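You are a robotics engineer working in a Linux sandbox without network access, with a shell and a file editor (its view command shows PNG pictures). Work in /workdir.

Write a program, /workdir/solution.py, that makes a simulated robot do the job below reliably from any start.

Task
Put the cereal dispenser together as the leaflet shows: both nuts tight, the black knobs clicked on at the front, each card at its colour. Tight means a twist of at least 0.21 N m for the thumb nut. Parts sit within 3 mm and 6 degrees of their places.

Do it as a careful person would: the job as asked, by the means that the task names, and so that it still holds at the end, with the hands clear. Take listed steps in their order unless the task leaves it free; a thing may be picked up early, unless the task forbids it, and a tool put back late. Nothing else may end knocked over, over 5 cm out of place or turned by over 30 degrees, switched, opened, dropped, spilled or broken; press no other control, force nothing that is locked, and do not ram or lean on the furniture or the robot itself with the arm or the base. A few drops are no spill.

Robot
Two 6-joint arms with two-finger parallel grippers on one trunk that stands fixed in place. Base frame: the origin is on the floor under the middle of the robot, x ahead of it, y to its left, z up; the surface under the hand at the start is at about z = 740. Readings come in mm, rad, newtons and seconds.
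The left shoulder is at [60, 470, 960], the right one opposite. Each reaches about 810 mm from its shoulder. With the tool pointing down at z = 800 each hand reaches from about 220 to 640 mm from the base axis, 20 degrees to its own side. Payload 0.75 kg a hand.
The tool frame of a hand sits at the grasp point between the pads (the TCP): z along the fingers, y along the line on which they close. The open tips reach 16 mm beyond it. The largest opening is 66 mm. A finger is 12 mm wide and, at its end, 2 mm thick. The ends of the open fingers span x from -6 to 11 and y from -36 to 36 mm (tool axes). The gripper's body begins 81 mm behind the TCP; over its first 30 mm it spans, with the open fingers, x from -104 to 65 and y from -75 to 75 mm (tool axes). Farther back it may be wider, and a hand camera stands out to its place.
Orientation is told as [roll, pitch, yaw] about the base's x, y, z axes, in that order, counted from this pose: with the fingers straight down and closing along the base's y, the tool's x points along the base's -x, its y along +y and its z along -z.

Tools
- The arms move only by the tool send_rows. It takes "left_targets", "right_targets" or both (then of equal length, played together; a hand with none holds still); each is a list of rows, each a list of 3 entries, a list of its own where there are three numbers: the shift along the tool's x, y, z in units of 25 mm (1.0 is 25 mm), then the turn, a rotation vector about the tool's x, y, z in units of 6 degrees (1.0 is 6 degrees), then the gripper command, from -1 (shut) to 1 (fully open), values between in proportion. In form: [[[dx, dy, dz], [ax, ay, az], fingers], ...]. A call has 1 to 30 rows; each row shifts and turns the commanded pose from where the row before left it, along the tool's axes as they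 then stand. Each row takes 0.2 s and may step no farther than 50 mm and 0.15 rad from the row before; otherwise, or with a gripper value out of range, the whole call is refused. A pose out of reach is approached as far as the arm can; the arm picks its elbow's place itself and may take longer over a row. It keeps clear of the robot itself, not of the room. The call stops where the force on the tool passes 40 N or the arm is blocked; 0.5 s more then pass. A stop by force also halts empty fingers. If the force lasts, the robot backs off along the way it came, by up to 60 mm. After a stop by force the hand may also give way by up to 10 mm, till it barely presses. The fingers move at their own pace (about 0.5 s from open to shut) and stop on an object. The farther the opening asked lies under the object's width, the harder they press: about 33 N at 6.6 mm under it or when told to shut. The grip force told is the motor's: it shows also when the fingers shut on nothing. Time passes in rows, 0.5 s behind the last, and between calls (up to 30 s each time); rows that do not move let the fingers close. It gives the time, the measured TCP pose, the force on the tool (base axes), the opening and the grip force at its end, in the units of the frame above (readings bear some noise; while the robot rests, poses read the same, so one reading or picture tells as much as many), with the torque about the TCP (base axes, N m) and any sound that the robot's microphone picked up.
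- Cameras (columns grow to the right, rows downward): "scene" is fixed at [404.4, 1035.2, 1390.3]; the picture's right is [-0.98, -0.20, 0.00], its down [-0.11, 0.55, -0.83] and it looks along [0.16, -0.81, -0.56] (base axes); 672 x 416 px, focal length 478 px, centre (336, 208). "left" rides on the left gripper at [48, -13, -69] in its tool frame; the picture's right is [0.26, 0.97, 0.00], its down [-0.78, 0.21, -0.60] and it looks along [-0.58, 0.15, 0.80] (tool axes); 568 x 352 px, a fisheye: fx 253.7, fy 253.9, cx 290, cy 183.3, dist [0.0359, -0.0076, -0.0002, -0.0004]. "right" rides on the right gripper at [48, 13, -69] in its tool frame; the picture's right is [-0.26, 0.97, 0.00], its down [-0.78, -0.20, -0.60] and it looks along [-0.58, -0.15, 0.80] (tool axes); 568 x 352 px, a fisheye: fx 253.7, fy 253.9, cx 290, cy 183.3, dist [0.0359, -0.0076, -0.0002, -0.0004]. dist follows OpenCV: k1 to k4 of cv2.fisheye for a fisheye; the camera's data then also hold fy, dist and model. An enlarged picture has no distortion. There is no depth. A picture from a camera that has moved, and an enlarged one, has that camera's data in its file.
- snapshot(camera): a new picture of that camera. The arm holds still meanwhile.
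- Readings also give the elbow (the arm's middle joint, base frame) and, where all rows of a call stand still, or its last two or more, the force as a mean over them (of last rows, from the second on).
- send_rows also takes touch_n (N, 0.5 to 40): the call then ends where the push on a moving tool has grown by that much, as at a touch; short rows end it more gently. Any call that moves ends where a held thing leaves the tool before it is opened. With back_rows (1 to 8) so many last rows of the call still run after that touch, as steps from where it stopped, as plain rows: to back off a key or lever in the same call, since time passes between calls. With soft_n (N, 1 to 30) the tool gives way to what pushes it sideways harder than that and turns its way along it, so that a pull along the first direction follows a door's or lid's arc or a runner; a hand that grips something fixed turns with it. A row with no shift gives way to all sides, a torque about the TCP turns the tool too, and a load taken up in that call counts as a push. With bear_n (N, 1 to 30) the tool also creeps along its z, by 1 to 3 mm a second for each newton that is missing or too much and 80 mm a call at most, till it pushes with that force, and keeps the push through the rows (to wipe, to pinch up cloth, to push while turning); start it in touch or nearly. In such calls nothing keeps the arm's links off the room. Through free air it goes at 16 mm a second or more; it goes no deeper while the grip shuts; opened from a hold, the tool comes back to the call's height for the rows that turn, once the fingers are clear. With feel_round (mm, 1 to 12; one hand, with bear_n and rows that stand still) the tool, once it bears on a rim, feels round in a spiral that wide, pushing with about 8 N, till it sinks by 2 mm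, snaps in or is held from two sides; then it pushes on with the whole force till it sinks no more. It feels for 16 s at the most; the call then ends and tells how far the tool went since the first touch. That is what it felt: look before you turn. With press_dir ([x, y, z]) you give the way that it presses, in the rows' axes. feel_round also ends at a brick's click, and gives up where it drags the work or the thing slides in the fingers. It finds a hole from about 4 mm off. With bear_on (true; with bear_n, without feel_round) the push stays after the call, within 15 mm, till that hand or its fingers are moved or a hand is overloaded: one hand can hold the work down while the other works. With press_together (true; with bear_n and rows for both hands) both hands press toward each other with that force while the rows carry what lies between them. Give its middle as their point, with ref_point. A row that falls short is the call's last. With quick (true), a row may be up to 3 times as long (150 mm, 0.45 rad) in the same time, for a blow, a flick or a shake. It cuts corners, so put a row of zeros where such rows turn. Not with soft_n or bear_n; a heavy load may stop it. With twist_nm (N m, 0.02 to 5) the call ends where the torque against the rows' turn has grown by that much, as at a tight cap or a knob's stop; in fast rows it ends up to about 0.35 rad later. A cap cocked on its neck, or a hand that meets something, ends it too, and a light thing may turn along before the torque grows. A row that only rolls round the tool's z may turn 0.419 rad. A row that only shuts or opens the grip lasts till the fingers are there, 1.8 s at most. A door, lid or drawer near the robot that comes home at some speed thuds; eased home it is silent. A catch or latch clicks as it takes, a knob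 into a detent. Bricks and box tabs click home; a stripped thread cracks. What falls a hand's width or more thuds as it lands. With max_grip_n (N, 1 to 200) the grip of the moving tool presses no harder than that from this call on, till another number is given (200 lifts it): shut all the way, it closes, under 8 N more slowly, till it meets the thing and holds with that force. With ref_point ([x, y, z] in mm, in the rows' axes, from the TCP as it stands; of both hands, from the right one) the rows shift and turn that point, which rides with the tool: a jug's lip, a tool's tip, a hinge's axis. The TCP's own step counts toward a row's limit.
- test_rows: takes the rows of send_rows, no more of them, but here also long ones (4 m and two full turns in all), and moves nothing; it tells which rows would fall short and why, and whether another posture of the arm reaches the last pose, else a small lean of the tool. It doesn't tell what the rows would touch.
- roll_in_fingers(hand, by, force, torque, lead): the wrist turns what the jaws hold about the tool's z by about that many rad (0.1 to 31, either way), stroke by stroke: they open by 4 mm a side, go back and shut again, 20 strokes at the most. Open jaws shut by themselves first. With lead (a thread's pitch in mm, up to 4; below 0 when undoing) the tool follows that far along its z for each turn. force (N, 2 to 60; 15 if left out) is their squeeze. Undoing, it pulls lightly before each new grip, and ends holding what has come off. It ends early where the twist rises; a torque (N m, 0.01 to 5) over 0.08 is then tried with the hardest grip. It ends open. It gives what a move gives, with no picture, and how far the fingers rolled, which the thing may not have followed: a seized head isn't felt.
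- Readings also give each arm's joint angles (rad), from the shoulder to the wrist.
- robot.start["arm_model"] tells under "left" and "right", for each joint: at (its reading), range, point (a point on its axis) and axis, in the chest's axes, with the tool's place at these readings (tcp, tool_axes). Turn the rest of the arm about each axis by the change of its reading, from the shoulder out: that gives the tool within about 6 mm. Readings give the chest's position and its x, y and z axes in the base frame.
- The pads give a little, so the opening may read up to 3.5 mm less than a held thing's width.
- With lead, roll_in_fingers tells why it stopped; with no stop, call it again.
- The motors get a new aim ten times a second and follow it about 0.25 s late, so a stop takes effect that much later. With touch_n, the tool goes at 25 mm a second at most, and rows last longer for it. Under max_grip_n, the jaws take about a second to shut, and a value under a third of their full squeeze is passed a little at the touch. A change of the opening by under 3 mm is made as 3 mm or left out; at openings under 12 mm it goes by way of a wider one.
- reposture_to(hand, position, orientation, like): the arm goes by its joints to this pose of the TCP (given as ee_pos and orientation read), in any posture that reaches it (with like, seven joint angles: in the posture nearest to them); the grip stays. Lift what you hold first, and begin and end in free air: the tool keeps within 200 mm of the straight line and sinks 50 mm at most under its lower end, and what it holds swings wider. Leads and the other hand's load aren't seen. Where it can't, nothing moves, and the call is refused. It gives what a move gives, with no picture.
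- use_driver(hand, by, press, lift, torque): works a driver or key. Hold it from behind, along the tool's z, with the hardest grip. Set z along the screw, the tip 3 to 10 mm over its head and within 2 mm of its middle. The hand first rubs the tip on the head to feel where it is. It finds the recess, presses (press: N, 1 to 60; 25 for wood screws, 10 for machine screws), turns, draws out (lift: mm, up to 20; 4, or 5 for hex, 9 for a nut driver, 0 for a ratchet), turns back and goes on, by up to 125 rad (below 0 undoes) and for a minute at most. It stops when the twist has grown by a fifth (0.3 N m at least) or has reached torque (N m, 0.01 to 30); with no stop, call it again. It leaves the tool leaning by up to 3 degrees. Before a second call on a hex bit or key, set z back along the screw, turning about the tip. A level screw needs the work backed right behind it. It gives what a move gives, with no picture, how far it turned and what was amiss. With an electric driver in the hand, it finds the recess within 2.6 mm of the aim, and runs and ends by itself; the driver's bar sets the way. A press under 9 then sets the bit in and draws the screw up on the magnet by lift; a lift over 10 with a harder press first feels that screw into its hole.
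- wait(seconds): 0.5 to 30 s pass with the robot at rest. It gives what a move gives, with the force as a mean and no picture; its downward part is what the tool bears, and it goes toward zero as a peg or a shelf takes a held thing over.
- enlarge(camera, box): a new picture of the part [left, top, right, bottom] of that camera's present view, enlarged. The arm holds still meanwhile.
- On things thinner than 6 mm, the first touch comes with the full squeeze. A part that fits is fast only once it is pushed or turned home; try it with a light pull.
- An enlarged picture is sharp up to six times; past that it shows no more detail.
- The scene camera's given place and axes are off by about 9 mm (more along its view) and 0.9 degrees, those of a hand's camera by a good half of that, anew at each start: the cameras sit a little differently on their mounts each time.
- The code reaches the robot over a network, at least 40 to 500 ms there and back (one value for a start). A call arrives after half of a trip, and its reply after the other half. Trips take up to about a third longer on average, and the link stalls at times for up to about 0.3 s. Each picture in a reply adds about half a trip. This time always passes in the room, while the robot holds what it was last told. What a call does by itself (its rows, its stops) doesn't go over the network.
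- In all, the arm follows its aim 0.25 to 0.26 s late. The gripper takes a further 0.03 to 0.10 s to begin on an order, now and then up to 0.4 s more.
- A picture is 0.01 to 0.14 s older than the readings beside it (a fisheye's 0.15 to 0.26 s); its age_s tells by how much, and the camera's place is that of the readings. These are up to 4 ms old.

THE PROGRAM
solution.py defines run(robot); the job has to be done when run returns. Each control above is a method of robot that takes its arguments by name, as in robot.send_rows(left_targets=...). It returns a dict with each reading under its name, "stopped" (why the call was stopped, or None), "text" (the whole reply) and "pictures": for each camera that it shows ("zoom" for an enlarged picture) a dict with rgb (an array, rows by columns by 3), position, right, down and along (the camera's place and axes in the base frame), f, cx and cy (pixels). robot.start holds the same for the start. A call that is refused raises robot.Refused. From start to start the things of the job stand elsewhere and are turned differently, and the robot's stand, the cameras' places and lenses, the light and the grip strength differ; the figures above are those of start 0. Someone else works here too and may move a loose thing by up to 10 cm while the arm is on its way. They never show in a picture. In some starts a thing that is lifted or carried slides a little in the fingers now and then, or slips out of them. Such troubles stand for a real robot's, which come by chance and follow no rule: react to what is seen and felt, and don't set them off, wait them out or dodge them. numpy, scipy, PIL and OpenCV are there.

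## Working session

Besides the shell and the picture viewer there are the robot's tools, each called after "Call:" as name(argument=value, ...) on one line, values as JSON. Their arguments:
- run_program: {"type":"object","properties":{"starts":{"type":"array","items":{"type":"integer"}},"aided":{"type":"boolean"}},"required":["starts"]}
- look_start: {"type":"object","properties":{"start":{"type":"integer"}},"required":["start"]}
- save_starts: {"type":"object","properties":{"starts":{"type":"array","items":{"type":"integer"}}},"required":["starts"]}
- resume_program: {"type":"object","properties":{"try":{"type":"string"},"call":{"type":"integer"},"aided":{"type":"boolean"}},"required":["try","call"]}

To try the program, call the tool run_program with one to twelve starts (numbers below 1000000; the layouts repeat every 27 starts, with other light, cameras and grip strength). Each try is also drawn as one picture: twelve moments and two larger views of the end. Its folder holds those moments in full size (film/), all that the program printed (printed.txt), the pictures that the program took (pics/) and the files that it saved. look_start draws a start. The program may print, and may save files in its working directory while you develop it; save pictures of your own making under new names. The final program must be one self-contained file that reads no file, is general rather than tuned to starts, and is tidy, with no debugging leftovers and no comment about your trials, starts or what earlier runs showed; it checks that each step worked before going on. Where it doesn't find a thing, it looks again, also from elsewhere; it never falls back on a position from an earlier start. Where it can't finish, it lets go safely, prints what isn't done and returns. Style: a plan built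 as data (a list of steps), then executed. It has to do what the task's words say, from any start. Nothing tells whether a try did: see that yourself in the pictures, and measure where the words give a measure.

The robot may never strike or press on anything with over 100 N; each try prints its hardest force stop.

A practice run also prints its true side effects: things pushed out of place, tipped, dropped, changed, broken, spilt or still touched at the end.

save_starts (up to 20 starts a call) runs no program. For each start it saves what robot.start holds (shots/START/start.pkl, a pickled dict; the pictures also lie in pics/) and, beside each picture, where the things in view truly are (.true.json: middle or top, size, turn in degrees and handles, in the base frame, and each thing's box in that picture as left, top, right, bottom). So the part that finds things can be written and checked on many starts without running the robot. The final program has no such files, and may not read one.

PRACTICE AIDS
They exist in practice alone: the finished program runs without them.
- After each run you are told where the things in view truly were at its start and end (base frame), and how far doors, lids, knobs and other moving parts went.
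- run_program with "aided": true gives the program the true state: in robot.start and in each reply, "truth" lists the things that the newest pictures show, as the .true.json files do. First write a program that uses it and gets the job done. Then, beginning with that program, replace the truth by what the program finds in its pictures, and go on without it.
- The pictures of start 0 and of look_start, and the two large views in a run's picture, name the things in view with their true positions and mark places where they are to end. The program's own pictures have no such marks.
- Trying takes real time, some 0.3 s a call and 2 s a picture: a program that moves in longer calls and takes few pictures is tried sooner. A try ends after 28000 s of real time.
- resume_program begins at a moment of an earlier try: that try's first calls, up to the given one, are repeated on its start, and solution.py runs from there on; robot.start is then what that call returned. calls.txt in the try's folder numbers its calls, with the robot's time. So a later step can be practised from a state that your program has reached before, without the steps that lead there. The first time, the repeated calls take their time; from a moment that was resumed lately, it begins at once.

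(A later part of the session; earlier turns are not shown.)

```bash
cd /workdir; cat src/e_arm.py src/n_steps.py
```

```text
# ------------------------------------------------------------------------------------------------
# One arm: its kinematics with calibrated errors, its hand's shape, and moves that allow for friction.
# ------------------------------------------------------------------------------------------------

DOWN = np.diag([-1.0, 1.0, -1.0])
UPPER_ARM, FOREARM, WRIST = np.array([59.55, 0.0, 300.0]), 300.0, 199.7
LOWEST = np.array([-2.0, -1.6, 0.5, -2.95, 0.22, -2.95])
HIGHEST = np.array([2.0, 1.205, 2.95, 2.95, 2.13, 2.95])
WIDE = 66.0
# Standard deviations of an arm's errors: the joints' zeros, the shoulder's pose, the tool's pose, and
# what the joints stray beyond that from one posture to the next.
STRAY = np.array([0.7, 1.0, 1.0, 2.0, 2.0, 2.0]) * 1e-3
SCATTER = np.array([0.9, 0.0, 4.5, 1.5, 2.5, 1.5]) * 1e-3     # of the joints about their aims
ARM_DOUBT = np.r_[np.array([1, 1, 1, 3.5, 3.5, 3.5]) * DEG, [2.0] * 3, [0.3 * DEG] * 3,
                  [1.0] * 3, [0.25 * DEG] * 3, STRAY]


def aimed(yaw, tilt=0.0):
    """The tool's axes: fingers down, then leaning by tilt in the direction yaw, camera trailing."""
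    return rz(yaw) @ ry(-tilt) @ DOWN


def finger_point(side, width, x, z, out=0.0):
    return np.array([x, side * (width / 2 + 0.3 + 0.0962 * (16 - z) + out), z])


def finger_edges(width):
    """The straight edges of both fingers that the hand's camera sees, in the tool's frame."""
    s = Shape(clear=True)
    for k in (-1, 1):
        at = functools.partial(finger_point, k, width)
        s.line(at(7.5, 16, 1.4), at(18.3, -39.6, 20.5))
        s.line(at(7.5, 16), at(18.3, -39.6))
        s.sides([at(7.5, 16), at(-2.5, 16), at(1.15, -2), at(1.15, -2)],
                [at(-2.5, 16), at(-27.3, -53.6), at(-17.1, -53.6), at(9.8, -45.6)])
    return s


@functools.lru_cache(None)
def jaws_shape(width):
    """The solids of the fingers, in the tool's frame."""
    s = Shape()
    for k in (-1, 1):
        tip, waist, root = (16, -2.5, 7.5, 1.6), (-40, -22.5, 18.4, 21), (-81, -30, 24, 22)
        for rings in ((tip, waist), (waist, (-50, -26, 27, 22), root)):
            s.solid([finger_point(k, width, x, z, out) for z, *xs, thick in rings for x in xs for out in (0, thick)])
    return s


@functools.lru_cache(None)
def palm_shape(sign):
    """The solids of the hand's body and its cameras, in the tool's frame."""
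    s = Shape()
    s.block(-25, 25, -78, 78, -112, -81)
    s.block(-32, 32, -32, 32, -225, -112)
    s.block(-104, -30, -24, 24, -150, -81)
    s.block(34, 66, 13 * sign - 17, 13 * sign + 17, -125, -64)
    return s


def link_shapes():
    column, upper, fore = Shape(), Shape(), Shape()
    column.block(-75, 75, -75, 75, -130, 45)
    upper.block(-35, 35, -55, 55, 0, 330)
    upper.block(-35, 95, -55, 55, 265, 335)
    fore.block(-32, 32, -50, 50, -30, 200)
    fore.block(-30, 30, -42, 42, 200, 325)
    return column, upper, fore


LINKS = link_shapes()


class Frame:
    """A pose that is given in its parent's frame, and that pictures correct."""
    size = 6

    def __init__(self):
        self.parent, self.local = None, np.eye(4)

    @property
    def T(self):
        return self.local if self.parent is None else self.parent.T @ self.local

    def slopes(self, pivot):
        return carry(self.T, pivot)

    def nudge(self, by):
        self.local = self.local @ motion(by, np.zeros(3))


class Arm(Frame):
    size = len(ARM_DOUBT)
    snaps = 0       # how many have been heard in its moves

    def __init__(self, robot, side):
        super().__init__()
        self.robot, self.side = robot, side
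        self.sign = 1 if side == "right" else -1
        self.shoulder = np.array([60.0, -470.0 * self.sign, 960.0])
        self.errors = np.zeros(self.size)
        self.nudge(0.0)
        self.camera, self.held, self.lost = Frame(), None, False
        self.read(robot.start)
        self.opening, self.looked_from = min(WIDE, self.width), self.q
        self.command, self.aim, self.goal = self.reading, self.q, self.q
        self.way, self.edges = np.zeros(6), np.zeros((2, 6))

    @property
    def T(self):
        return self.tool(self.q)

    def nudge(self, by):
        self.errors = self.errors + by
        self.zeros = self.errors[:6] + self.errors[18:]
        self.base, self.tip = motion(self.errors[6:12], self.shoulder), motion(self.errors[12:18], np.zeros(3))

    def read(self, reply):
        roll, pitch, yaw = reply[f"{self.side}_orientation"]
        self.reading = pose(reply[f"{self.side}_ee_pos"], rz(yaw) @ ry(pitch) @ rx(roll) @ DOWN)
        coarse = np.delete(np.array(reply[f"{self.side}_joint angles"], float), 2)
        T, points, axes = self.links(coarse)
        J = np.cross(axes, T[:3, 3] - np.array(points))
        self.q = coarse + J @ np.linalg.solve(J.T @ J + 170 ** 2 * np.eye(3), (self.reading - T)[:3, 3])
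        self.width = reply[f"{self.side}_gripper_width"]
        self.squeeze = reply[f"{self.side}_grasp_force"]
        self.force = np.array(reply[f"{self.side}_ft_force"])
        self.torque = np.array(reply[f"{self.side}_torque"])
        self.snaps += any(sound in str(reply.get("heard")) for sound in ("snap", "click"))
        self.reply = reply  #dbg
        return reply

    def lose_aim(self):
        """After a stop, the robot goes on from about where the tool is."""
        self.way, self.edges, self.lost = np.zeros(6), np.zeros((2, 6)), True
        self.aim, self.goal, self.command = self.q, self.q, self.reading

    def links(self, q):
        """The frames at the shoulder, elbow, wrist and tool, and the six axes, without errors."""
        turn = rz(self.sign * q[0])
        elbow = self.shoulder + turn @ ry(q[1]) @ UPPER_ARM
        fore = turn @ ry(q[1] + q[2])
        wrist = elbow + fore[:, 2] * FOREARM
        rolled = fore @ rz(self.sign * q[3])
        R = rolled @ ry(q[4]) @ rz(self.sign * q[5])
        axes = [self.sign * UP, turn[:, 1], turn[:, 1], self.sign * fore[:, 2], rolled[:, 1], self.sign * R[:, 2]]
        return pose(wrist + R[:, 2] * WRIST, R), [self.shoulder, self.shoulder, elbow, wrist, wrist, wrist], axes

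    def tool(self, q):
        """Where the tool truly is at these joint readings."""
        return self.base @ self.links(q + self.zeros)[0] @ self.tip

    def bodies(self, q, width):
        """The solids of the jaws, the palm and the links, as (shape, pose)."""
        q = q + self.zeros
        T, points, _ = self.links(q)
        turn = rz(self.sign * q[0])
        poses = pose(points[0], turn), pose(points[0], turn @ ry(q[1])), pose(points[2], turn @ ry(q[1] + q[2]))
        T = self.base @ T @ self.tip
        return [(jaws_shape(2 * round(width / 2)), T), (palm_shape(self.sign), T), *zip(LINKS, poses)]

    def slopes(self, pivot):
        """How the tool moves about the pivot with each of the errors; the first six are the joints."""
        T, points, axes = self.links(self.q + self.zeros)
        joints = np.vstack([np.cross(axes, pivot - np.array(points)).T, np.array(axes).T])
        return np.hstack([joints, carry(pose(self.shoulder), pivot), carry(T, pivot), joints])

    def solve(self, T):
        """The joint readings at which the tool truly is at T, or None."""
        T = inv(self.base) @ T @ inv(self.tip)
        x, y, z = T[:3, 3] - T[:3, 2] * WRIST - self.shoulder
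        upper, crook = norm(UPPER_ARM), math.atan2(UPPER_ARM[0], UPPER_ARM[2])
        c = (x * x + y * y + z * z - upper ** 2 - FOREARM ** 2) / (2 * upper * FOREARM)
        if abs(c) >= 1:
            return None
        bend, turn = math.acos(c), math.atan2(y, x)
        lean = math.atan2(math.hypot(x, y), z) - math.atan2(FOREARM * math.sin(bend), upper + FOREARM * c)
        M = (rz(turn) @ ry(lean + bend)).T @ T[:3, :3]
        q = np.array([self.sign * turn, lean - crook, bend + crook, self.sign * math.atan2(M[1, 2], M[0, 2]),
                      math.acos(min(1, max(-1, M[2, 2]))), self.sign * math.atan2(M[2, 1], -M[2, 0])])
        q -= self.zeros
        return q if np.all(q >= LOWEST) and np.all(q <= HIGHEST) else None

    def line(self, q, T, step=12.0):
        """Joint readings along the straight line from the tool's pose at q to T, or None."""
        start = self.tool(q)
        length, turn = apart(start, T)
        count = max(1, math.ceil(max(length, 120 * turn) / step))
        path = [q] + [self.solve(blend(start, T, k / count)) for k in range(1, count + 1)]
        if any(p is None for p in path) or np.abs(np.diff(path, axis=0)).max() > 0.6:
            return None
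        return path[1:]

    def lead(self, q, way):
        """How far each joint's command has to lead it while it moves that way."""
        out = norm((self.links(q)[1][3] - self.shoulder)[:2])
        band = np.array([0.003, 0.004 + 3.4e-5 * out, 0.009, 0.004, 0.005, 0.003])
        learnt = np.where(way > 0, self.edges[1], np.where(way < 0, self.edges[0], self.edges.mean(0)))
        return np.array([0, -5.3e-5 * out, -0.004, 0, 0, 0]) + way * band + learnt

    def rows(self, aims, opening):
        """Rows that take the commanded pose through these joint aims."""
        rows = []
        for aim in aims:
            start, end = self.command, self.links(aim)[0]
            length, turn = apart(start, end)
            count = max(1, math.ceil(max(length / 49, turn / 0.148)))
            for k in range(1, count + 1):
                T = blend(start, end, k / count)
                D = inv(self.command) @ T
                rows.append([list(D[:3, 3] / 25), list(rotvec(D[:3, :3]) / (6 * DEG)), opening / 33 - 1])
                self.command = T
        self.aim, self.opening = aims[-1], opening
        return rows

    def send(self, rows, **options):
        for first in range(0, len(rows), 30):
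            reply = self.read(self.robot.send_rows(**{f"{self.side}_targets": rows[first:first + 30]}, **options))
            stopped = reply["stopped"] or ("out of reach" in reply["text"] and "a row fell short")
            if stopped:
                self.lose_aim()
                return stopped
        return None

    def paced(self, path, speed):
        """The path in rows of 0.2 s at this speed (mm/s), with a gentle start and end."""
        fine = np.vstack([np.linspace(a, b, 2 + int(np.abs(b - a).max() / 0.05))[1:] for a, b in zip(path, path[1:])])
        fine = np.vstack([path[:1], fine])
        poses = [self.links(q)[0] for q in fine]
        steps = [max(length, 330 * turn) + 1e-9 for length, turn in map(apart, poses, poses[1:])]
        along = np.r_[0, np.cumsum(np.maximum(steps, 220 * np.abs(np.diff(fine, axis=0)).max(1)))]
        marks, left, step = [], along[-1], min(3.0, speed / 5)
        while left > 0:
            marks.append(left)
            left -= min(step, max(12.0, left / 2))
            step = min(2.2 * step, speed / 5)
        return [np.array([np.interp(m, along, joint) for joint in fine.T]) for m in marks[::-1]]

    def follow(self, path, speed=220.0, opening=None, learn=True, start=None, **options):
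        """Move through these joint readings. Tells why the robot stopped short, or None."""
        start = last = self.q if start is None else start
        self.goal, aims = path[-1], []
        for q in self.paced(np.array([start, *path]), speed):
            moves = np.abs(q - last) > 0.0009
            self.way = np.where(moves, np.sign(q - last), self.way)
            last = np.where(moves, q, last)
            aims.append(q + self.lead(q, self.way))
        stopped = self.send(self.rows(aims + aims[-1:] * 2, self.opening if opening is None else opening), **options)
        if learn and not stopped:
            miss = np.clip(path[-1] - self.q, -0.02, 0.02)
            far = np.abs(self.q - start).max() > 0.12
            for row, way in enumerate((-1, 1)):
                self.edges[row] += miss * np.where(self.way == way, 0.5, 0.45 if far else 0.2)
        return stopped

    def settle(self, T, tolerance=1.0, point=(0, 0, 16), tries=5):
        """Correct the last move till the point (tool axes) is where it would be with the tool at T."""
        q = self.solve(T)
        for left in range(tries, -1, -1):
            now = self.T
            miss = apply(now, point) - apply(T, point)
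            miss = max(norm(miss[:2]), abs(miss[2]) / 2.5, 60 * apart(now, T)[1])
            if miss < tolerance or not left or q is None or self.follow([q], 60):
                return miss

    def jog(self, steps, learn=True):
        """Turn some joints by these steps in one row, while friction holds the others."""
        self.goal, self.way = self.q + steps, np.sign(steps)
        stopped = self.send(self.rows([self.goal + self.lead(self.goal, self.way)] * 3, self.opening))
        if learn and not stopped:
            self.edges += np.clip(self.goal - self.q, -0.01, 0.01) * np.where(self.way == [[1], [-1]], 0.15, 0.35)
        return stopped

    def lower(self, by, learn=False):
        """Lower the hand by its shoulder joint alone, which keeps it on a known arc."""
        return self.jog(np.eye(6)[1] * by / norm((self.T[:3, 3] - self.shoulder)[:2]), learn)

    def poise(self, T, point, radius, tolerance=0.45, tries=6):
        """Trim the joints till lowering by a few mm would take the point (tool axes) to where it is at T."""
        weights = np.array([1, 1, 1, 30, 30, radius])
        choices = [np.array(c) for c in itertools.product((0, 1), (1,), *[(0, 1)] * 4)]
        for left in range(tries, -1, -1):
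            pivot = apply(self.T, point)
            J, miss = weights[:, None] * self.slopes(pivot)[:, :6], weights * twist_of(T @ inv(self.T), pivot)
            options = [np.linalg.lstsq(J * c, miss, rcond=1e-9)[0] * c for c in choices]
            misses = norm(options @ J.T - miss, axis=1)
            steps = options[np.argmin(np.hypot(misses, 0.4 * norm(choices * SCATTER * norm(J[:2], axis=0), axis=1)))]
            steps = options[0] if misses[0] < tolerance or not left else steps
            height = -steps[1] * J[2, 1]
            steps[1] = 0 if 2 < height < 8 else (height - 4.5) / -J[2, 1]
            note("poise", round(misses[0], 2), round(height, 1), (1000 * steps).round(), level=2)  #dbg
            if not left or not steps.any() or self.jog(steps):
                return misses[0]

    def roll(self, by, step, **options):
        """Turn the tool about its own z, in rows of at most this step."""
        count = math.ceil(abs(by) / step + 1e-6)
        self.command, self.aim = self.command @ pose(R=rz(by)), self.aim + [0, 0, 0, 0, 0, self.sign * by]
        return self.send([[[0, 0, 0], [0, 0, by / count / (6 * DEG)], self.opening / 33 - 1]] * count, **options)

    def grip(self, opening, **options):
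        self.send(self.rows([self.aim], opening), **options)
        return self.width

    def rest(self, seconds=0.5):
        return self.read(self.robot.wait(seconds=seconds))

    def restate(self):
        """Tell the robot anew where the hand, free in the air, is to be, so that the command is known."""
        self.lose_aim()
        self.aim = self.q + self.lead(self.q, self.way)
        self.command = self.links(self.aim)[0]
        angles = list(Rotation.from_matrix(self.command[:3, :3] @ DOWN).as_euler("xyz"))
        self.read(self.robot.reposture_to(hand=self.side, position=list(self.command[:3, 3]), orientation=angles,
                                          like=list(np.insert(self.q, 2, 0.0))))
        self.lost = False
# ------------------------------------------------------------------------------------------------
# The steps, and the plan.
# ------------------------------------------------------------------------------------------------

LEFT, RIGHT, MIDDLE = -1, 1, 0


def seated(w, kind, side):
    """The part of this kind that is in its place on this side of the stand."""
    stand = w.of(STAND)[0]
    return stand if kind is STAND else next(
        (thing for thing in w.of(kind) if thing.done and (kind.count == 1 or apply(inv(stand.T), thing.middle)[0] * side > 0)), None)


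def seat_for(w, kind, side):
    """Where a part belongs. It is told in the axes of the stand, from the part that it sits on."""
    on, where, depth, play = {
        PAN: (STAND, (0, AXIS, 6.8), 7, 1.0),
        CARD: (STAND, (side * STATION, SLOT, 8), 12, 0.5),
        BRIDGE: (STAND, (0, AXIS, POST_TOP), STUD_TOP - POST_TOP, 0.6),
        NUT: (STAND, (side * POST, AXIS, BRIDGE_TOP + THREAD), STUD_TOP - BRIDGE_TOP - THREAD, 0.1),
        CHUTE: (BRIDGE, (side * STATION, 0, CHUTE_FOOT - POST_TOP), 24, 0.5),
        WHEEL: (CHUTE, (0, -PADDLES, 35), 49, 1.5),
        KNOB: (CHUTE, (0, -PADDLES - SHAFT / 2 + SOCKET, 55), SOCKET, 0.5),
        HOPPER: (CHUTE, (0, 0, 76), 8, 0.5),
        LID: (HOPPER, (0, 0, 98 - 7.7), 7.7, 1.5),
    }[kind]
    base = seated(w, on, side)
    turn = round(yaw_of(inv(base.T) @ w.of(STAND)[0].T) / (math.pi / 2)) * math.pi / 2
    return Seat(base, pose(R=rz(turn)) @ pose(where, rx(math.pi / 2 * (kind is KNOB))), depth, play)


def next_part(w, kind):
    """The part of this kind to fit next, and its seat: in the order and on the sides that are easiest on the whole."""
    parts = sorted((thing for thing in w.of(kind) if not thing.done), key=lambda thing: thing.parent is None)
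    seats = [seat_for(w, kind, side) for side in ((LEFT, RIGHT) if kind.count > 1 else (MIDDLE,)) if not seated(w, kind, side)]
    if len(parts) == 1:
        return parts[0], seats[0]
    ways = {thing: holds(w, thing)[:120] for thing in parts}

    def effort(thing, seat):
        direct = [way[0] for way in seating_ways(w, thing, ways[thing], seat)]
        return min(direct + [9 + norm(thing.middle - seat.T[:3, 3]) / 500])

    def in_all(order, places):
        with supposing(order[0], places[0].T):
            second = effort(order[1], places[1])
        return effort(order[0], places[0]) + second

    orders = [parts] if parts[0].parent else [parts, parts[::-1]]
    order, places = min(itertools.product(orders, [seats, seats[::-1]]), key=lambda choice: in_all(*choice))
    return order[0], places[0]


def fit_part(w, kind):
    (click_on if kind is KNOB else insert)(w, *fetch(w, *next_part(w, kind)))


def tighten_nut(w, side):
    print(f"A thumb nut is tight with {tighten(w, seated(w, NUT, side)):.2f} N m.")


def shades(w, things, points):
    """The colours at these points of each thing, on a scale that brightness shifts evenly."""
    middle = np.mean([apply(thing.T, spot).mean(0) for thing, spot in zip(things, points)], 0)
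    views = [zoom(w, None, middle, 110)]
    for arm in sorted(w.arms, key=lambda arm: norm(arm.shoulder - middle)):
        if not arm.held and watch(w, arm, middle):
            views = observe(w, list(dict.fromkeys(things)), middle, 100, [arm, None])[1]
            break
    for view in filter(None, views):
        colours = [w.recall(view).colour(apply(thing.T, spot), thing.body, w.bodies([thing])) for thing, spot in zip(things, points)]
        if all(colour is not None for colour in colours):
            note("colours", things[0].kind.name, view_name(w, view), *colours)  #dbg
            return np.log(np.array(colours) + 22)
    raise Trouble(f"the colours on the {things[0].kind.name} were not seen")


def match_cards(w):
    """Learn on which side of the stand each card belongs, from its colour and those of the labels."""
    across = np.linspace(-25, 25, 13)
    face = np.array(list(itertools.product(across, (-2.1, 2.1), (26, 30, 34, 38))))
    label = np.array(list(itertools.product(across, (-65.3,), (7.5, 9, 11, 13, 14.5))))
    cards = shades(w, w.of(CARD), [face, face])
    labels = shades(w, w.of(STAND) * 2, [label + (side * STATION, 0, 0) for side in (LEFT, RIGHT)])
    differences = [pair[0] - pair[1] - 0.7 * (pair[0] - pair[1]).mean() for pair in (cards, labels)]
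    note("card differences", *differences)  #dbg
    w.cards = dict(zip((LEFT, RIGHT), w.of(CARD)[::1 if differences[0] @ differences[1] > 0 else -1]))


def fit_card(w, side):
    insert(w, *fetch(w, w.cards[side], seat_for(w, CARD, side)))


def clear_hands(w):
    for arm in sorted(w.arms, key=lambda arm: -arm.T[2, 3]):
        travel(w, arm, parked(arm))


def look_over(w):
    """With the hands away, see that the parts which show are still in their places."""
    clear_hands(w)
    stand = w.of(STAND)[0]
    parts = [thing for thing in w.riding(stand) if thing.kind in (BRIDGE, LID)]
    w.loosen(stand, ON_TABLE[0], 0.4 * ON_TABLE[1])
    for thing in parts:
        w.loosen(thing, 1.0, 1.0)
    cameras = [None] + [arm for arm in w.arms if watch(w, arm, stand.middle + 120 * UP)]
    matches = observe(w, [stand, *parts], stand.middle + 90 * UP, 190, cameras)[0][1:]
    note("last look", np.round(matches, 2), *[(offset(t, t.seat) * [1, 1, 1, 57, 57, 57]).round(1) for t in parts])  #dbg
    clear_hands(w)
    for thing, match in zip(parts, matches):
        if match < SEEN or not is_seated(thing.seat, offset(thing, thing.seat)):
            raise Trouble(f"the {thing.kind.name} was not seen in its place")


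def recover(w):
    """Get the hands out of whatever went wrong, and find again what has slipped out of them."""
    for arm in w.arms:
        arm.rest()
        thing = arm.held
        if thing and holding(arm, thing.grip):
            continue
        arm.held = None
        if arm.opening < 1:
            arm.grip(min(WIDE, arm.width + 16))
        if thing:
            w.rest(thing, thing.T, 3, 3).missing = True
    for thing in w.things:
        if thing.missing:
            find_again(w, thing, thing.middle)


@dataclass
class Step:
    name: str
    action: object
    details: tuple = ()


def both(name, action):
    return [Step(f"{word} {name}", action, (side,)) for word, side in (("left", LEFT), ("right", RIGHT))]


def two(name, kind):
    return [Step(f"{word} {name}", fit_part, (kind,)) for word in ("first", "second")]


PLAN = [
    Step("finding the parts", survey),
    Step("stand within reach", bring_stand),
    Step("crumb pan in its recess", fit_part, (PAN,)),
    Step("telling the cards' colours", match_cards),
    *both("card in its slot", fit_card),
    Step("bridge on the posts", fit_part, (BRIDGE,)),
    *two("thumb nut on its stud", NUT),
    *both("thumb nut tight", tighten_nut),
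    *two("chute in the bridge", CHUTE),
    *two("wheel in its chute", WHEEL),
    *two("knob clicked on", KNOB),
    *two("hopper on its chute", HOPPER),
    *two("lid on its hopper", LID),
    Step("last look, with the hands clear", look_over),
]


def perform(w, step):
    """Do a step, trying again after trouble. Tells whether it is done."""
    for attempt in range(8):
        try:
            if attempt:
                recover(w)
            step.action(w, *step.details)
            return True
        except (Trouble, w.robot.Refused) as trouble:
            print(f"{step.name}: {trouble}")
            note("TROUBLE", step.name, trouble)  #dbg
    return False


def give_up(w):
    """Stand what the hands hold on the table, and take them away."""
    for arm in w.arms:
        with contextlib.suppress(Trouble, w.robot.Refused):
            way = arm.held and way_aside(w, arm.held, holds(w, arm.held))
            if way:
                set_down(w, arm, way[3])
    with contextlib.suppress(Trouble, w.robot.Refused):
        clear_hands(w)


def run(robot):
    w = World(robot)
    for k, step in enumerate(PLAN):
        if not perform(w, step):
            give_up(w)
            print("Not done: " + "; ".join(step.name for step in PLAN[k:]))
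            return
    print("The cereal dispenser is put together.")
```

```bash
cd /workdir; cat src/c_parts.py src/i_grips.py
```

```text
# ------------------------------------------------------------------------------------------------
# The kit. Each part's frame lies under its middle as it rests on the table; -y is its front.
# ------------------------------------------------------------------------------------------------

STATION, POST, AXIS = 58.0, 125.2, 20.0     # the stand's two stations and posts, and their y
POST_TOP, STUD_TOP, SLOT = 105.0, 132.8, -54.0
BRIDGE_TOP = POST_TOP + 12
CHUTE_FOOT = BRIDGE_TOP - 24
THREAD, PITCH = 7.5, 1.25       # how far over the bridge a nut meets its thread, and what a turn takes it down
PADDLES = 9.35      # the y of the paddles' middle on their wheel
SOCKET = 14.5       # how far a knob slips onto its shaft before it has to be pressed
FORWARD, HUB = np.array([0.0, 1.0, 0.0]), np.array([0.0, 0.0, 20.0])       # a wheel's axis, and a point on it


def stand_shape():
    s = Shape()
    s.loop(rect(143, 64.9, 0))
    s.loop(rect(143, 17.3, 19.8, 0, -47.6))
    s.line((-143, 64.9, 13.8), (143, 64.9, 13.8))
    s.loop(rect(101.4, 29.2, 13.8, 0, AXIS), True)
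    s.loop(rect(101.4, 29.2, 6.6, 0, AXIS))
    s.outline += list(zip(rect(143, 65, 13), np.roll(rect(143, 65, 13), -1, 0)))
    s.block(-143, 143, -64.9, 64.9, 0, 6.6)
    s.frame(143, 64.9, [(0, 101.4, AXIS, 29.2)], 0, 13.8)
    s.block(-143, 143, -64.9, -30.3, 0, 19.8)
    for k in (-1, 1):
        s.line((k * 143, -30.3, 13.8), (k * 143, 64.9, 13.8))
        s.line((k * 143, 64.9, 0), (k * 143, 64.9, 13.8))
        s.line((k * 143, -64.9, 0), (k * 143, -64.9, 19.8))
        s.loop(rect(28.6, 2.3, 19.8, k * STATION, SLOT))
        s.loop(np.array([(k * STATION + x * 28.2, -65.3, z) for x, z in ((-1, 5.4), (1, 5.4), (1, 16.3), (-1, 16.3))]))
        for r, low, high, top in ((8.9, 13.8, POST_TOP, 8.9), (3.7, POST_TOP, STUD_TOP, 3.0)):
            s.rod((k * POST, AXIS, low), (k * POST, AXIS, high), r)
            s.ring((k * POST, AXIS, high), top)
        s.ring((k * POST, AXIS, 13.8), 8.9)
    return s


def pan_shape():
    s = Shape()
    s.loop(rect(99.5, 27.6, 17.7), True)
    s.loop(rect(99.7, 28, 1.8))
    s.loop(rect(97.2, 24.8, 3.3))
    s.frame(99.8, 28, [(0, 98.5, 0, 26.5)], 0.5, 17.4)
    return s


def bridge_shape():
    s = Shape()
    for half, x in (((141, 29.5), 0), ((23, 23), -STATION), ((23, 23), STATION)):
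        low, high = rect(*half, 0.3, x), rect(*half, 11.7, x)
        s.loop(high, True)
        s.loop(low)
        s.sides(low, high)
    for k in (-1, 1):
        s.ring((k * POST, 0, 11.7), 4.3)
    s.frame(141, 29.5, [(k * STATION, 23, 0, 23) for k in (-1, 1)], 0.3, 11.7)
    return s


def box_shape(hx, hy, height):
    s = Shape()
    low, high = rect(hx, hy, 0), rect(hx, hy, height)
    s.loop(high, True)
    s.loop(low)
    s.sides(low, high)
    s.solid(low, high)
    return s


def full_rack_shape():
    s = box_shape(40, 42, 16)
    for k in (-1, 1):
        low, high = rect(28, 2, 16, 0, k * 24), rect(28, 2, 47, 0, k * 24)
        s.loop(high, True)
        s.loop(low)
        s.sides(low, high)
        s.solid(low, high)
    return s


def nut_shape():
    s = Shape()
    for r, low, high in ((8.6, 0, 4.8), (14.05, 4.8, 14.8)):
        s.rod((0, 0, low), (0, 0, high), r)
        s.ring((0, 0, low), r)
    s.ring((0, 0, 14.8), 14.05, outline=True)
    s.ring((0, 0, 14.8), 4.2, outline=True)
    return s


def chute_shape():
    s = Shape()
    for k in (-1, 1):
        for r in (29, 26):
            top = [((k * r, -r, 84), (k * r, r, 84))] + [((m * 5.5, k * r, 84), (m * r, k * r, 84)) for m in (-1, 1)]
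            slot = [((m * 5.5, k * r, 84), (m * 5.5, k * r, 50)) for m in (-1, 1)]
            slot.append(((-5.5, k * r, 50), (5.5, k * r, 50)))
            s.edges += top + slot
            s.outline += top
            s.marks += slot + [((k * r, -4, 84), (k * r, 4, 84))]
        s.block(k * 26, k * 29, -29, 29, 24, 84)
        s.block(-29, 29, k * 26, k * 29, 24, 50)
        for m in (-1, 1):
            s.block(m * 5.5, m * 29, k * 26, k * 29, 24, 84)
            s.line((m * 5.5, k * 26, 84), (m * 5.5, k * 29, 84))
    s.loop(rect(28.8, 28.8, 24))
    s.loop(rect(29, 29, 27.8))
    s.loop(rect(20.2, 20.2, 0))
    s.sides(rect(29, 29, 24), rect(29, 29, 84))
    s.solid(rect(20.2, 20.2, 0), rect(22.5, 22.5, 12), rect(22.5, 22.5, 24))
    s.block(-29, 29, -29, 29, 24, 28)
    return s


def wheel_shape():
    s = Shape()
    for a, b in ((-40.5, -14.5), (33.2, 40.5)):
        s.rod((0, a, 20), (0, b, 20), 5)
    for y in (-40.5, 40.5):
        s.ring((0, y, 20), 4.6, FORWARD)
    for k in range(6):
        T = pose((0, 0, 20), ry(k * math.pi / 3))
        faces = [apply(T, [(5, -14.5, t), (22.4, -14.5, t), (22.4, 33.2, t), (5, 33.2, t)]) for t in (-1.3, 1.3)]
        for face in faces:
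            s.sides(face[:-1], face[1:])
        s.solid(*faces, apply(T, [(0, -14.5, 0), (0, 33.2, 0)]))
    for k in (-1, 1):
        corners = [(k * 5, -14.5, 20), (k * 22.4, -14.5, 20), (k * 22.4, 33.2, 20), (k * 5, 33.2, 20)]
        s.outline += list(zip(corners, corners[1:]))
        s.outline += [((k * 5, -40, 20), (k * 5, -14.5, 20)), ((k * 11.2, -14.5, 39), (k * 11.2, 33.2, 39))]
        s.marks += [((k * 4.8, -40, 21.5), (k * 4.8, -24, 21.5)), ((k * 3.5, -40.5, 23.5), (0, -40.5, 24.8))]
    return s


def knob_shape():
    s = Shape()
    s.rod((0, 0, 0), (0, 0, 20.5), 16.2)
    s.ring((0, 0, 20.5), 16.2, outline=True)
    s.ring((0, 0, 0), 16.2)
    s.ring((0, 0, 22), 14.9)
    return s


def hopper_shape():
    s = Shape(clear=True)
    for half, z, outline in ((48, 98, True), (45, 98, True), (32.4, 0, True), (26.3, 10, True), (29.3, 10, False)):
        s.loop(rect(half, half, z), outline)
    s.sides(rect(47.2, 47.2, 45), rect(47.2, 47.2, 98))
    s.sides(rect(29.2, 29.2, 11.3), rect(47.2, 47.2, 45))
    s.sides(rect(31.6, 31.6, 0), rect(31.6, 31.6, 11.3))
    s.frame(48, 48, [(0, 45, 0, 45)], 45, 98)
    s.solid(rect(32.4, 32.4, 0), rect(32.4, 32.4, 12), rect(48, 48, 45))
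    return s


def lid_shape():
    s = Shape()
    s.loop(rect(50, 50, 10.9), True)
    s.loop(rect(50, 50, 7.7))
    s.loop(rect(43.5, 43.5, 0))
    s.block(-50, 50, -50, 50, 7.7, 10.9)
    s.block(-43.5, 43.5, -43.5, 43.5, 0, 7.7)
    for r, low, high in ((7.9, 10.9, 18.7), (11.8, 18.7, 31.6)):
        s.rod((0, 0, low), (0, 0, high), r)
        s.ring((0, 0, low), r)
    s.ring((0, 0, 31.6), 11.8, outline=True)
    return s


def leaflet_shape():
    s = Shape()
    low, high = np.array([(-210.4, 0, 2), (210.4, 0, 2)]), np.array([(-210.4, 157, 253), (210.4, 157, 253)])
    s.loop(np.vstack([low, high[::-1]]))
    s.outline += [tuple(low), tuple(high)]
    steps = [low + (high - low) * k / 6 for k in range(7)]
    for a, b in zip(steps, steps[1:]):
        s.solid(a, b, a * [1, 1, 0], b * [1, 1, 0])
    return s


@dataclass(eq=False)
class Kind:
    name: str
    shape: Shape
    period: float       # the turn about its upright after which it looks the same; 0 if it is round
    count: int
    plain: float = 1.0  # how plainly its edges show

    def variants(self, T):
        """The poses that the thing can't be told apart in."""
        turns = round(2 * math.pi / self.period) if self.period else 1
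        return [T @ pose(R=rz(k * self.period)) for k in range(turns)]

    def footprint(self, T):
        (x0, y0, _), (x1, y1, _) = self.shape.bounds
        corners = circle((0, 0, 0), x1, n=8) if not self.period else [(x0, y0, 0), (x1, y0, 0), (x1, y1, 0), (x0, y1, 0)]
        return apply(T, corners)[:, :2]


STAND = Kind("stand", stand_shape(), 2 * math.pi, 1)
BRIDGE = Kind("bridge", bridge_shape(), math.pi, 1)
PAN = Kind("pan", pan_shape(), math.pi, 1)
FULL_RACK = Kind("rack", full_rack_shape(), math.pi, 1)
RACK = Kind("rack", box_shape(40, 42, 16), math.pi, 1)
CARD = Kind("card", box_shape(27.9, 1.85, 42), 2 * math.pi, 2)
NUT = Kind("nut", nut_shape(), 0, 2)
CHUTE = Kind("chute", chute_shape(), math.pi, 2)
WHEEL = Kind("wheel", wheel_shape(), 2 * math.pi, 2)
KNOB = Kind("knob", knob_shape(), 0, 2)
HOPPER = Kind("hopper", hopper_shape(), math.pi / 2, 2, 0.65)
LID = Kind("lid", lid_shape(), math.pi / 2, 2)
LEAFLET = Kind("leaflet", leaflet_shape(), 2 * math.pi, 1)
KIT = STAND, BRIDGE, PAN, LID, CHUTE, FULL_RACK, WHEEL, HOPPER, KNOB, NUT
# ------------------------------------------------------------------------------------------------
# Grips and seats, and the choice of a hand and a grip that serve both to take a part and to put it.
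# ------------------------------------------------------------------------------------------------

PAD = np.array([2.0, 0.0, 10.0])        # where the pads press, in the tool's frame
CENTRED = PAD * [0, 1, 1]               # the same on the axis that the wrist rolls about
QUARTERS = np.arange(4) * math.pi / 2
ALL_ROUND = np.arange(24) * math.pi / 12
TILTS = (0, 10, 20, 30, 40, 50, 60, 70, -15, -30)


@dataclass(eq=False)
class Grip:
    pose: np.ndarray        # the tool in the frame of the thing, once it is held
    before: np.ndarray      # the same before the fingers close; they turn a light thing to suit them
    width: float
    opening: float
    lift: float             # how far the hand has to rise to be well over the thing
    tilt: float
    cost: float


def pinches(kind, point, yaws, width, opening, tilts=TILTS, skews=(0,), cost=0.0, pad=PAD):
    """Grips at a point of the thing, leaning in these directions, that the fingers can come down to."""
    for yaw, tilt, skew_by in itertools.product(yaws, tilts, skews):
        held, before = (pose(point - R @ pad, R) for R in (aimed(yaw + s * DEG, tilt * DEG) for s in (0, skew_by)))
        fingers = apply(before, jaws_shape(opening).skin(7))
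        fingers = fingers[fingers[:, 2] < kind.shape.bounds[1][2]]
        if all(kind.shape.distance(fingers + up * UP).min() > 1 for up in (0, 10, 25)):
            lift = kind.shape.bounds[1][2] - fingers[:, 2].min() + 25
            yield Grip(held, before, width, opening, lift, tilt,
                       cost + (tilt / 35) ** 2 + 0.4 * (tilt < 0) + abs(skew_by) / 6)


def wall_pinches(kind, half, z, offsets, cost):
    for yaw, side, offset in itertools.product(QUARTERS, (-1, 1), offsets):
        yield from pinches(kind, rz(yaw) @ [offset, side * half, z], [yaw], 3, 24, skews=(0, -12, 12, -24, 24),
                           cost=cost + abs(offset) / 20)


@functools.lru_cache(None)
def grips(kind):
    lengthwise, crosswise = QUARTERS[::2], QUARTERS[1::2]
    ways = {
        STAND: [pinches(kind, (k * POST, AXIS, z), ALL_ROUND, 15.5, 48, tilts, pad=PAD * [0.5, 0, 0] - depth * UP)
                for k in (-1, 1) for z, depth, tilts in ((46, 6, (40, 50)), (62, 6, (60, 70)))],
        PAN: [pinches(kind, (0, 0, 16), lengthwise, 55, WIDE)],
        BRIDGE: [pinches(kind, (0, 0, 9), lengthwise, 59, WIDE)],
        CARD: [pinches(kind, (0, 0, 32), lengthwise, 4, 20)],
        NUT: [pinches(kind, (0, 0, 10.5), ALL_ROUND, 28, 44, (0, 20, 40, 55), pad=CENTRED)],
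        CHUTE: [pinches(kind, (0, 0, 62), crosswise, 58, WIDE), pinches(kind, (0, 0, 42), lengthwise, 58, WIDE, cost=0.5),
                wall_pinches(kind, 27.5, 76, (0, 13), 1.5),
                *[pinches(kind, rz(yaw) @ [-15, 0, 72], [yaw], 58, WIDE, (40, 50, 60, 70), cost=1.0) for yaw in QUARTERS]],
        WHEEL: [pinches(kind, (0, PADDLES, 37.5), crosswise, 24.6, 34)],
        KNOB: [pinches(kind, (0, 0, 14), ALL_ROUND, 32.4, 48, (0, 15, 30, 45, 60), pad=CENTRED)],
        HOPPER: [wall_pinches(kind, 46.5, 88, (0, -18), 0.0)],
        LID: [pinches(kind, (0, 0, 25), ALL_ROUND, 23.6, 40, pad=CENTRED)],
    }
    found = [grip for way in ways[kind] for grip in way]
    return [grip for grip in found if not (kind is CHUTE and grip.width < 5 and abs(apply(grip.pose, PAD)[0]) < 10)]


@dataclass(eq=False)
class Seat:
    base: Thing | None      # what the part sits on; None for the table
    local: np.ndarray       # where, in the frame of the base
    depth: float = 0.0      # how far out of its seat the part is when it first meets the base
    play: float = 1.0

    @property
    def T(self):
        return self.local if self.base is None else self.base.T @ self.local

    def turned(self, turn):
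        return Seat(self.base, self.local @ pose(R=rz(turn)), self.depth, self.play)

    def variants(self, kind):
        period = kind.period or math.pi / 6
        return [self.turned(k * period) for k in range(round(2 * math.pi / period))]

    @property
    def inward(self):
        return -self.T[:3, 2]

    def out(self, by):
        """The part's pose when it is that far out of its seat."""
        return self.T @ pose((0, 0, by))


def strain(arm, poses, room=None, opening=WIDE):
    """How awkward it is for the arm to take these poses in turn; None if it can't, or has no room at the first."""
    path = []
    for T in poses:
        path.append(arm.solve(T))
        if path[-1] is None or np.abs(path[-1] - path[max(0, len(path) - 2)]).max() > 0.9:
            return None
    if room and not room.clear(path[0], opening):
        return None
    path = np.abs(path)
    excess = np.maximum(0, [0.95 - path[:, 2].min(), 0.6 - path[:, 4].min(), path[:, [3, 5]].max() - 2.4])
    return float((excess ** 2).sum() / 0.12 + 0.3 * path[0, 5])


def taking(arm, T, grip, room=None):
    """The strain of taking a thing that stands at T."""
    heights = 0, -5, grip.lift / 2, grip.lift + 8
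    return strain(arm, (shifted(T @ grip.before, up * UP) for up in heights), room, grip.opening)


def putting(arm, seat, grip, room=None):
    """The strain of putting a thing into its seat, and of drawing the hand away."""
    lift = max(seat.depth + 22, grip.lift)
    return strain(arm, (seat.out(by) @ grip.pose for by in (0, -6, lift / 2, lift + 8)), room, grip.opening)


def cheapest(ways):
    return sorted(ways, key=lambda way: way[0])


@contextlib.contextmanager
def supposing(thing, T):
    """Within this, the thing counts as standing at T."""
    before, thing.parent, thing.local = (thing.parent, thing.local), None, T
    try:
        yield
    finally:
        thing.parent, thing.local = before


def each_hold(w, thing, gone=()):
    """The ways of taking the thing where it is, as (cost, arm, grip)."""
    for arm in w.arms:
        room = Room(w, arm, [thing, thing.seat and thing.seat.base], gone, True)
        for grip in grips(thing.kind):
            if (cost := taking(arm, thing.T, grip, room)) is not None:
                yield grip.cost + cost, arm, grip


def holds(w, thing):
    return [(0.0, thing.parent, thing.grip)] if thing.parent in w.arms else cheapest(each_hold(w, thing))


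def easy_holds(w, thing):
    """The ways of taking the thing that might be had if it stood elsewhere."""
    return cheapest((grip.cost, arm, grip) for grip in grips(thing.kind) for arm in w.arms if grip.cost < 2.2)


def can_take(w, thing, gone=()):
    return thing.parent in w.arms or any(each_hold(w, thing, gone))


def loose_near(w, thing, within):
    """The parts that stand on the table near the thing, nearest first."""
    gaps = {t: gap(t.footprint, thing.footprint) for t in w.things
            if t is not thing and t.parent is None and t.kind not in (STAND, RACK, LEAFLET)}
    return sorted((t for t in gaps if gaps[t] < within), key=gaps.get)


def seating_ways(w, thing, ways, seat):
    """Those of these holds that also serve the seat, as (cost, arm, grip, seat), cheapest first."""
    rooms = {arm: Room(w, arm, [seat.base], [thing], True) for arm in w.arms}
    if thing.kind is NUT and seat.base:
        ways = [way for way in ways if not way[2].tilt]
    if thing.kind is KNOB and seat.base:        # the nearer hand has to hold against it from behind
        ways = [way for way in ways if way[1] is not w.nearer(seat.T[:3, 3])]
    return cheapest((cost + more, arm, grip, variant) for variant in seat.variants(thing.kind) for cost, arm, grip in ways
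                    if (more := putting(arm, variant, grip, rooms[arm])) is not None)


def free_places(w, thing, keep_out, lesser):
    """Poses on the table, clear of the other things but the lesser ones, and of these polygons.

    Each row tells how roomy the place is, its x, y and yaw, and as bits which lesser things are in it."""
    grid = Grid(4.0)
    table, free = grid.paint(np.zeros(grid.size, np.uint8), w.table, 1), np.ones(grid.size, np.uint8)
    for polygon in [t.footprint for t in w.things if t not in (thing, *lesser) and t.parent not in w.arms] + list(keep_out):
        grid.paint(free, polygon, 0)
    clearance = cv2.distanceTransform(free, cv2.DIST_L2, 3) * grid.cell * table
    taken, disc = np.zeros(grid.size, np.int32), cv2.getStructuringElement(cv2.MORPH_ELLIPSE, (9, 9))
    for k, other in enumerate(lesser):
        taken |= cv2.dilate(grid.paint(np.zeros_like(free), other.footprint, 1), disc).astype(np.int32) << k
    corners = thing.kind.footprint(np.eye(4))
    rim = np.vstack([np.linspace(a, b, 12) for a, b in zip(corners, np.roll(corners, 1, 0))])
    centres = np.mgrid[240:700:12, -680:680:12].reshape(2, -1).T
    centres = centres[grid.read(clearance, centres) > 20]
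    places = []
    for yaw in ALL_ROUND:
        points = centres[:, None] + np.vstack([rim, rim / 2]) @ rz(yaw)[:2, :2].T
        room = grid.read(clearance, points).min(1)
        bits = np.bitwise_or.reduce(grid.read(taken, points), axis=1)
        places.append(np.c_[room, centres, np.full(len(room), yaw), bits][room >= 14])
    return np.vstack(places)


def hinders(w, thing, T, gone):
    """Whether the thing, standing at T, would keep the hands from a neighbour."""
    with supposing(thing, T):
        return any(not can_take(w, t, gone) and can_take(w, t, [thing, *gone]) for t in loose_near(w, thing, 110) if t not in gone)


def way_aside(w, thing, ways, keep_out=(), seat=None, lesser=()):
    """A hold and a place on the table where the thing is easy to take: (cost, arm, grip, spot, things to move first).

    With a seat, the thing has to be easy to take there in a grip that serves the seat."""
    room = functools.cache(lambda arm, gone: Room(w, arm, gone=[thing, *gone], alone=True))
    ways, onward = ways[:40], seating_ways(w, thing, easy_holds(w, thing), seat)[:60] if seat else ways[:1]
    if not ways or not onward:
        return None
    places = free_places(w, thing, keep_out, lesser)
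    costs = (norm(places[:, 1:3] - thing.T[:2, 3], axis=1) / 300 + np.maximum(0, 50 - places[:, 0]) / 15
             + 4.0 * np.bitwise_count(places[:, 4].astype(int)))
    for users in [ways] + [onward] * bool(seat):
        reach = np.min([norm(places[:, 1:3] - arm.shoulder[:2], axis=1) for arm in {way[1] for way in users}], 0)
        costs += np.maximum(0, np.abs(reach - 420) - 110) / 40
    found = []
    for k in np.argsort(costs + 1.5 * np.random.default_rng(0).random(len(costs)))[:2500]:
        spot = Seat(None, on_table(*places[k, 1:4]))
        gone = tuple(other for i, other in enumerate(lesser) if int(places[k, 4]) >> i & 1)
        there = next(((cost + more, arm, grip) for cost, arm, grip in ways
                      if (more := putting(arm, spot, grip, room(arm, gone))) is not None), None)
        if there:
            again = next((cost + more for cost, arm, grip, _ in onward
                          if (more := taking(arm, spot.T, grip, room(arm, gone))) is not None), None) if seat else 0
            if again is not None:
                found.append((costs[k] + there[0] + again, *there[1:], spot, gone))
        if len(found) >= 50:
            break
    found = cheapest(found)
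    return next((way for way in found if not hinders(w, thing, way[3].T, way[4])), found[0] if found else None)
```

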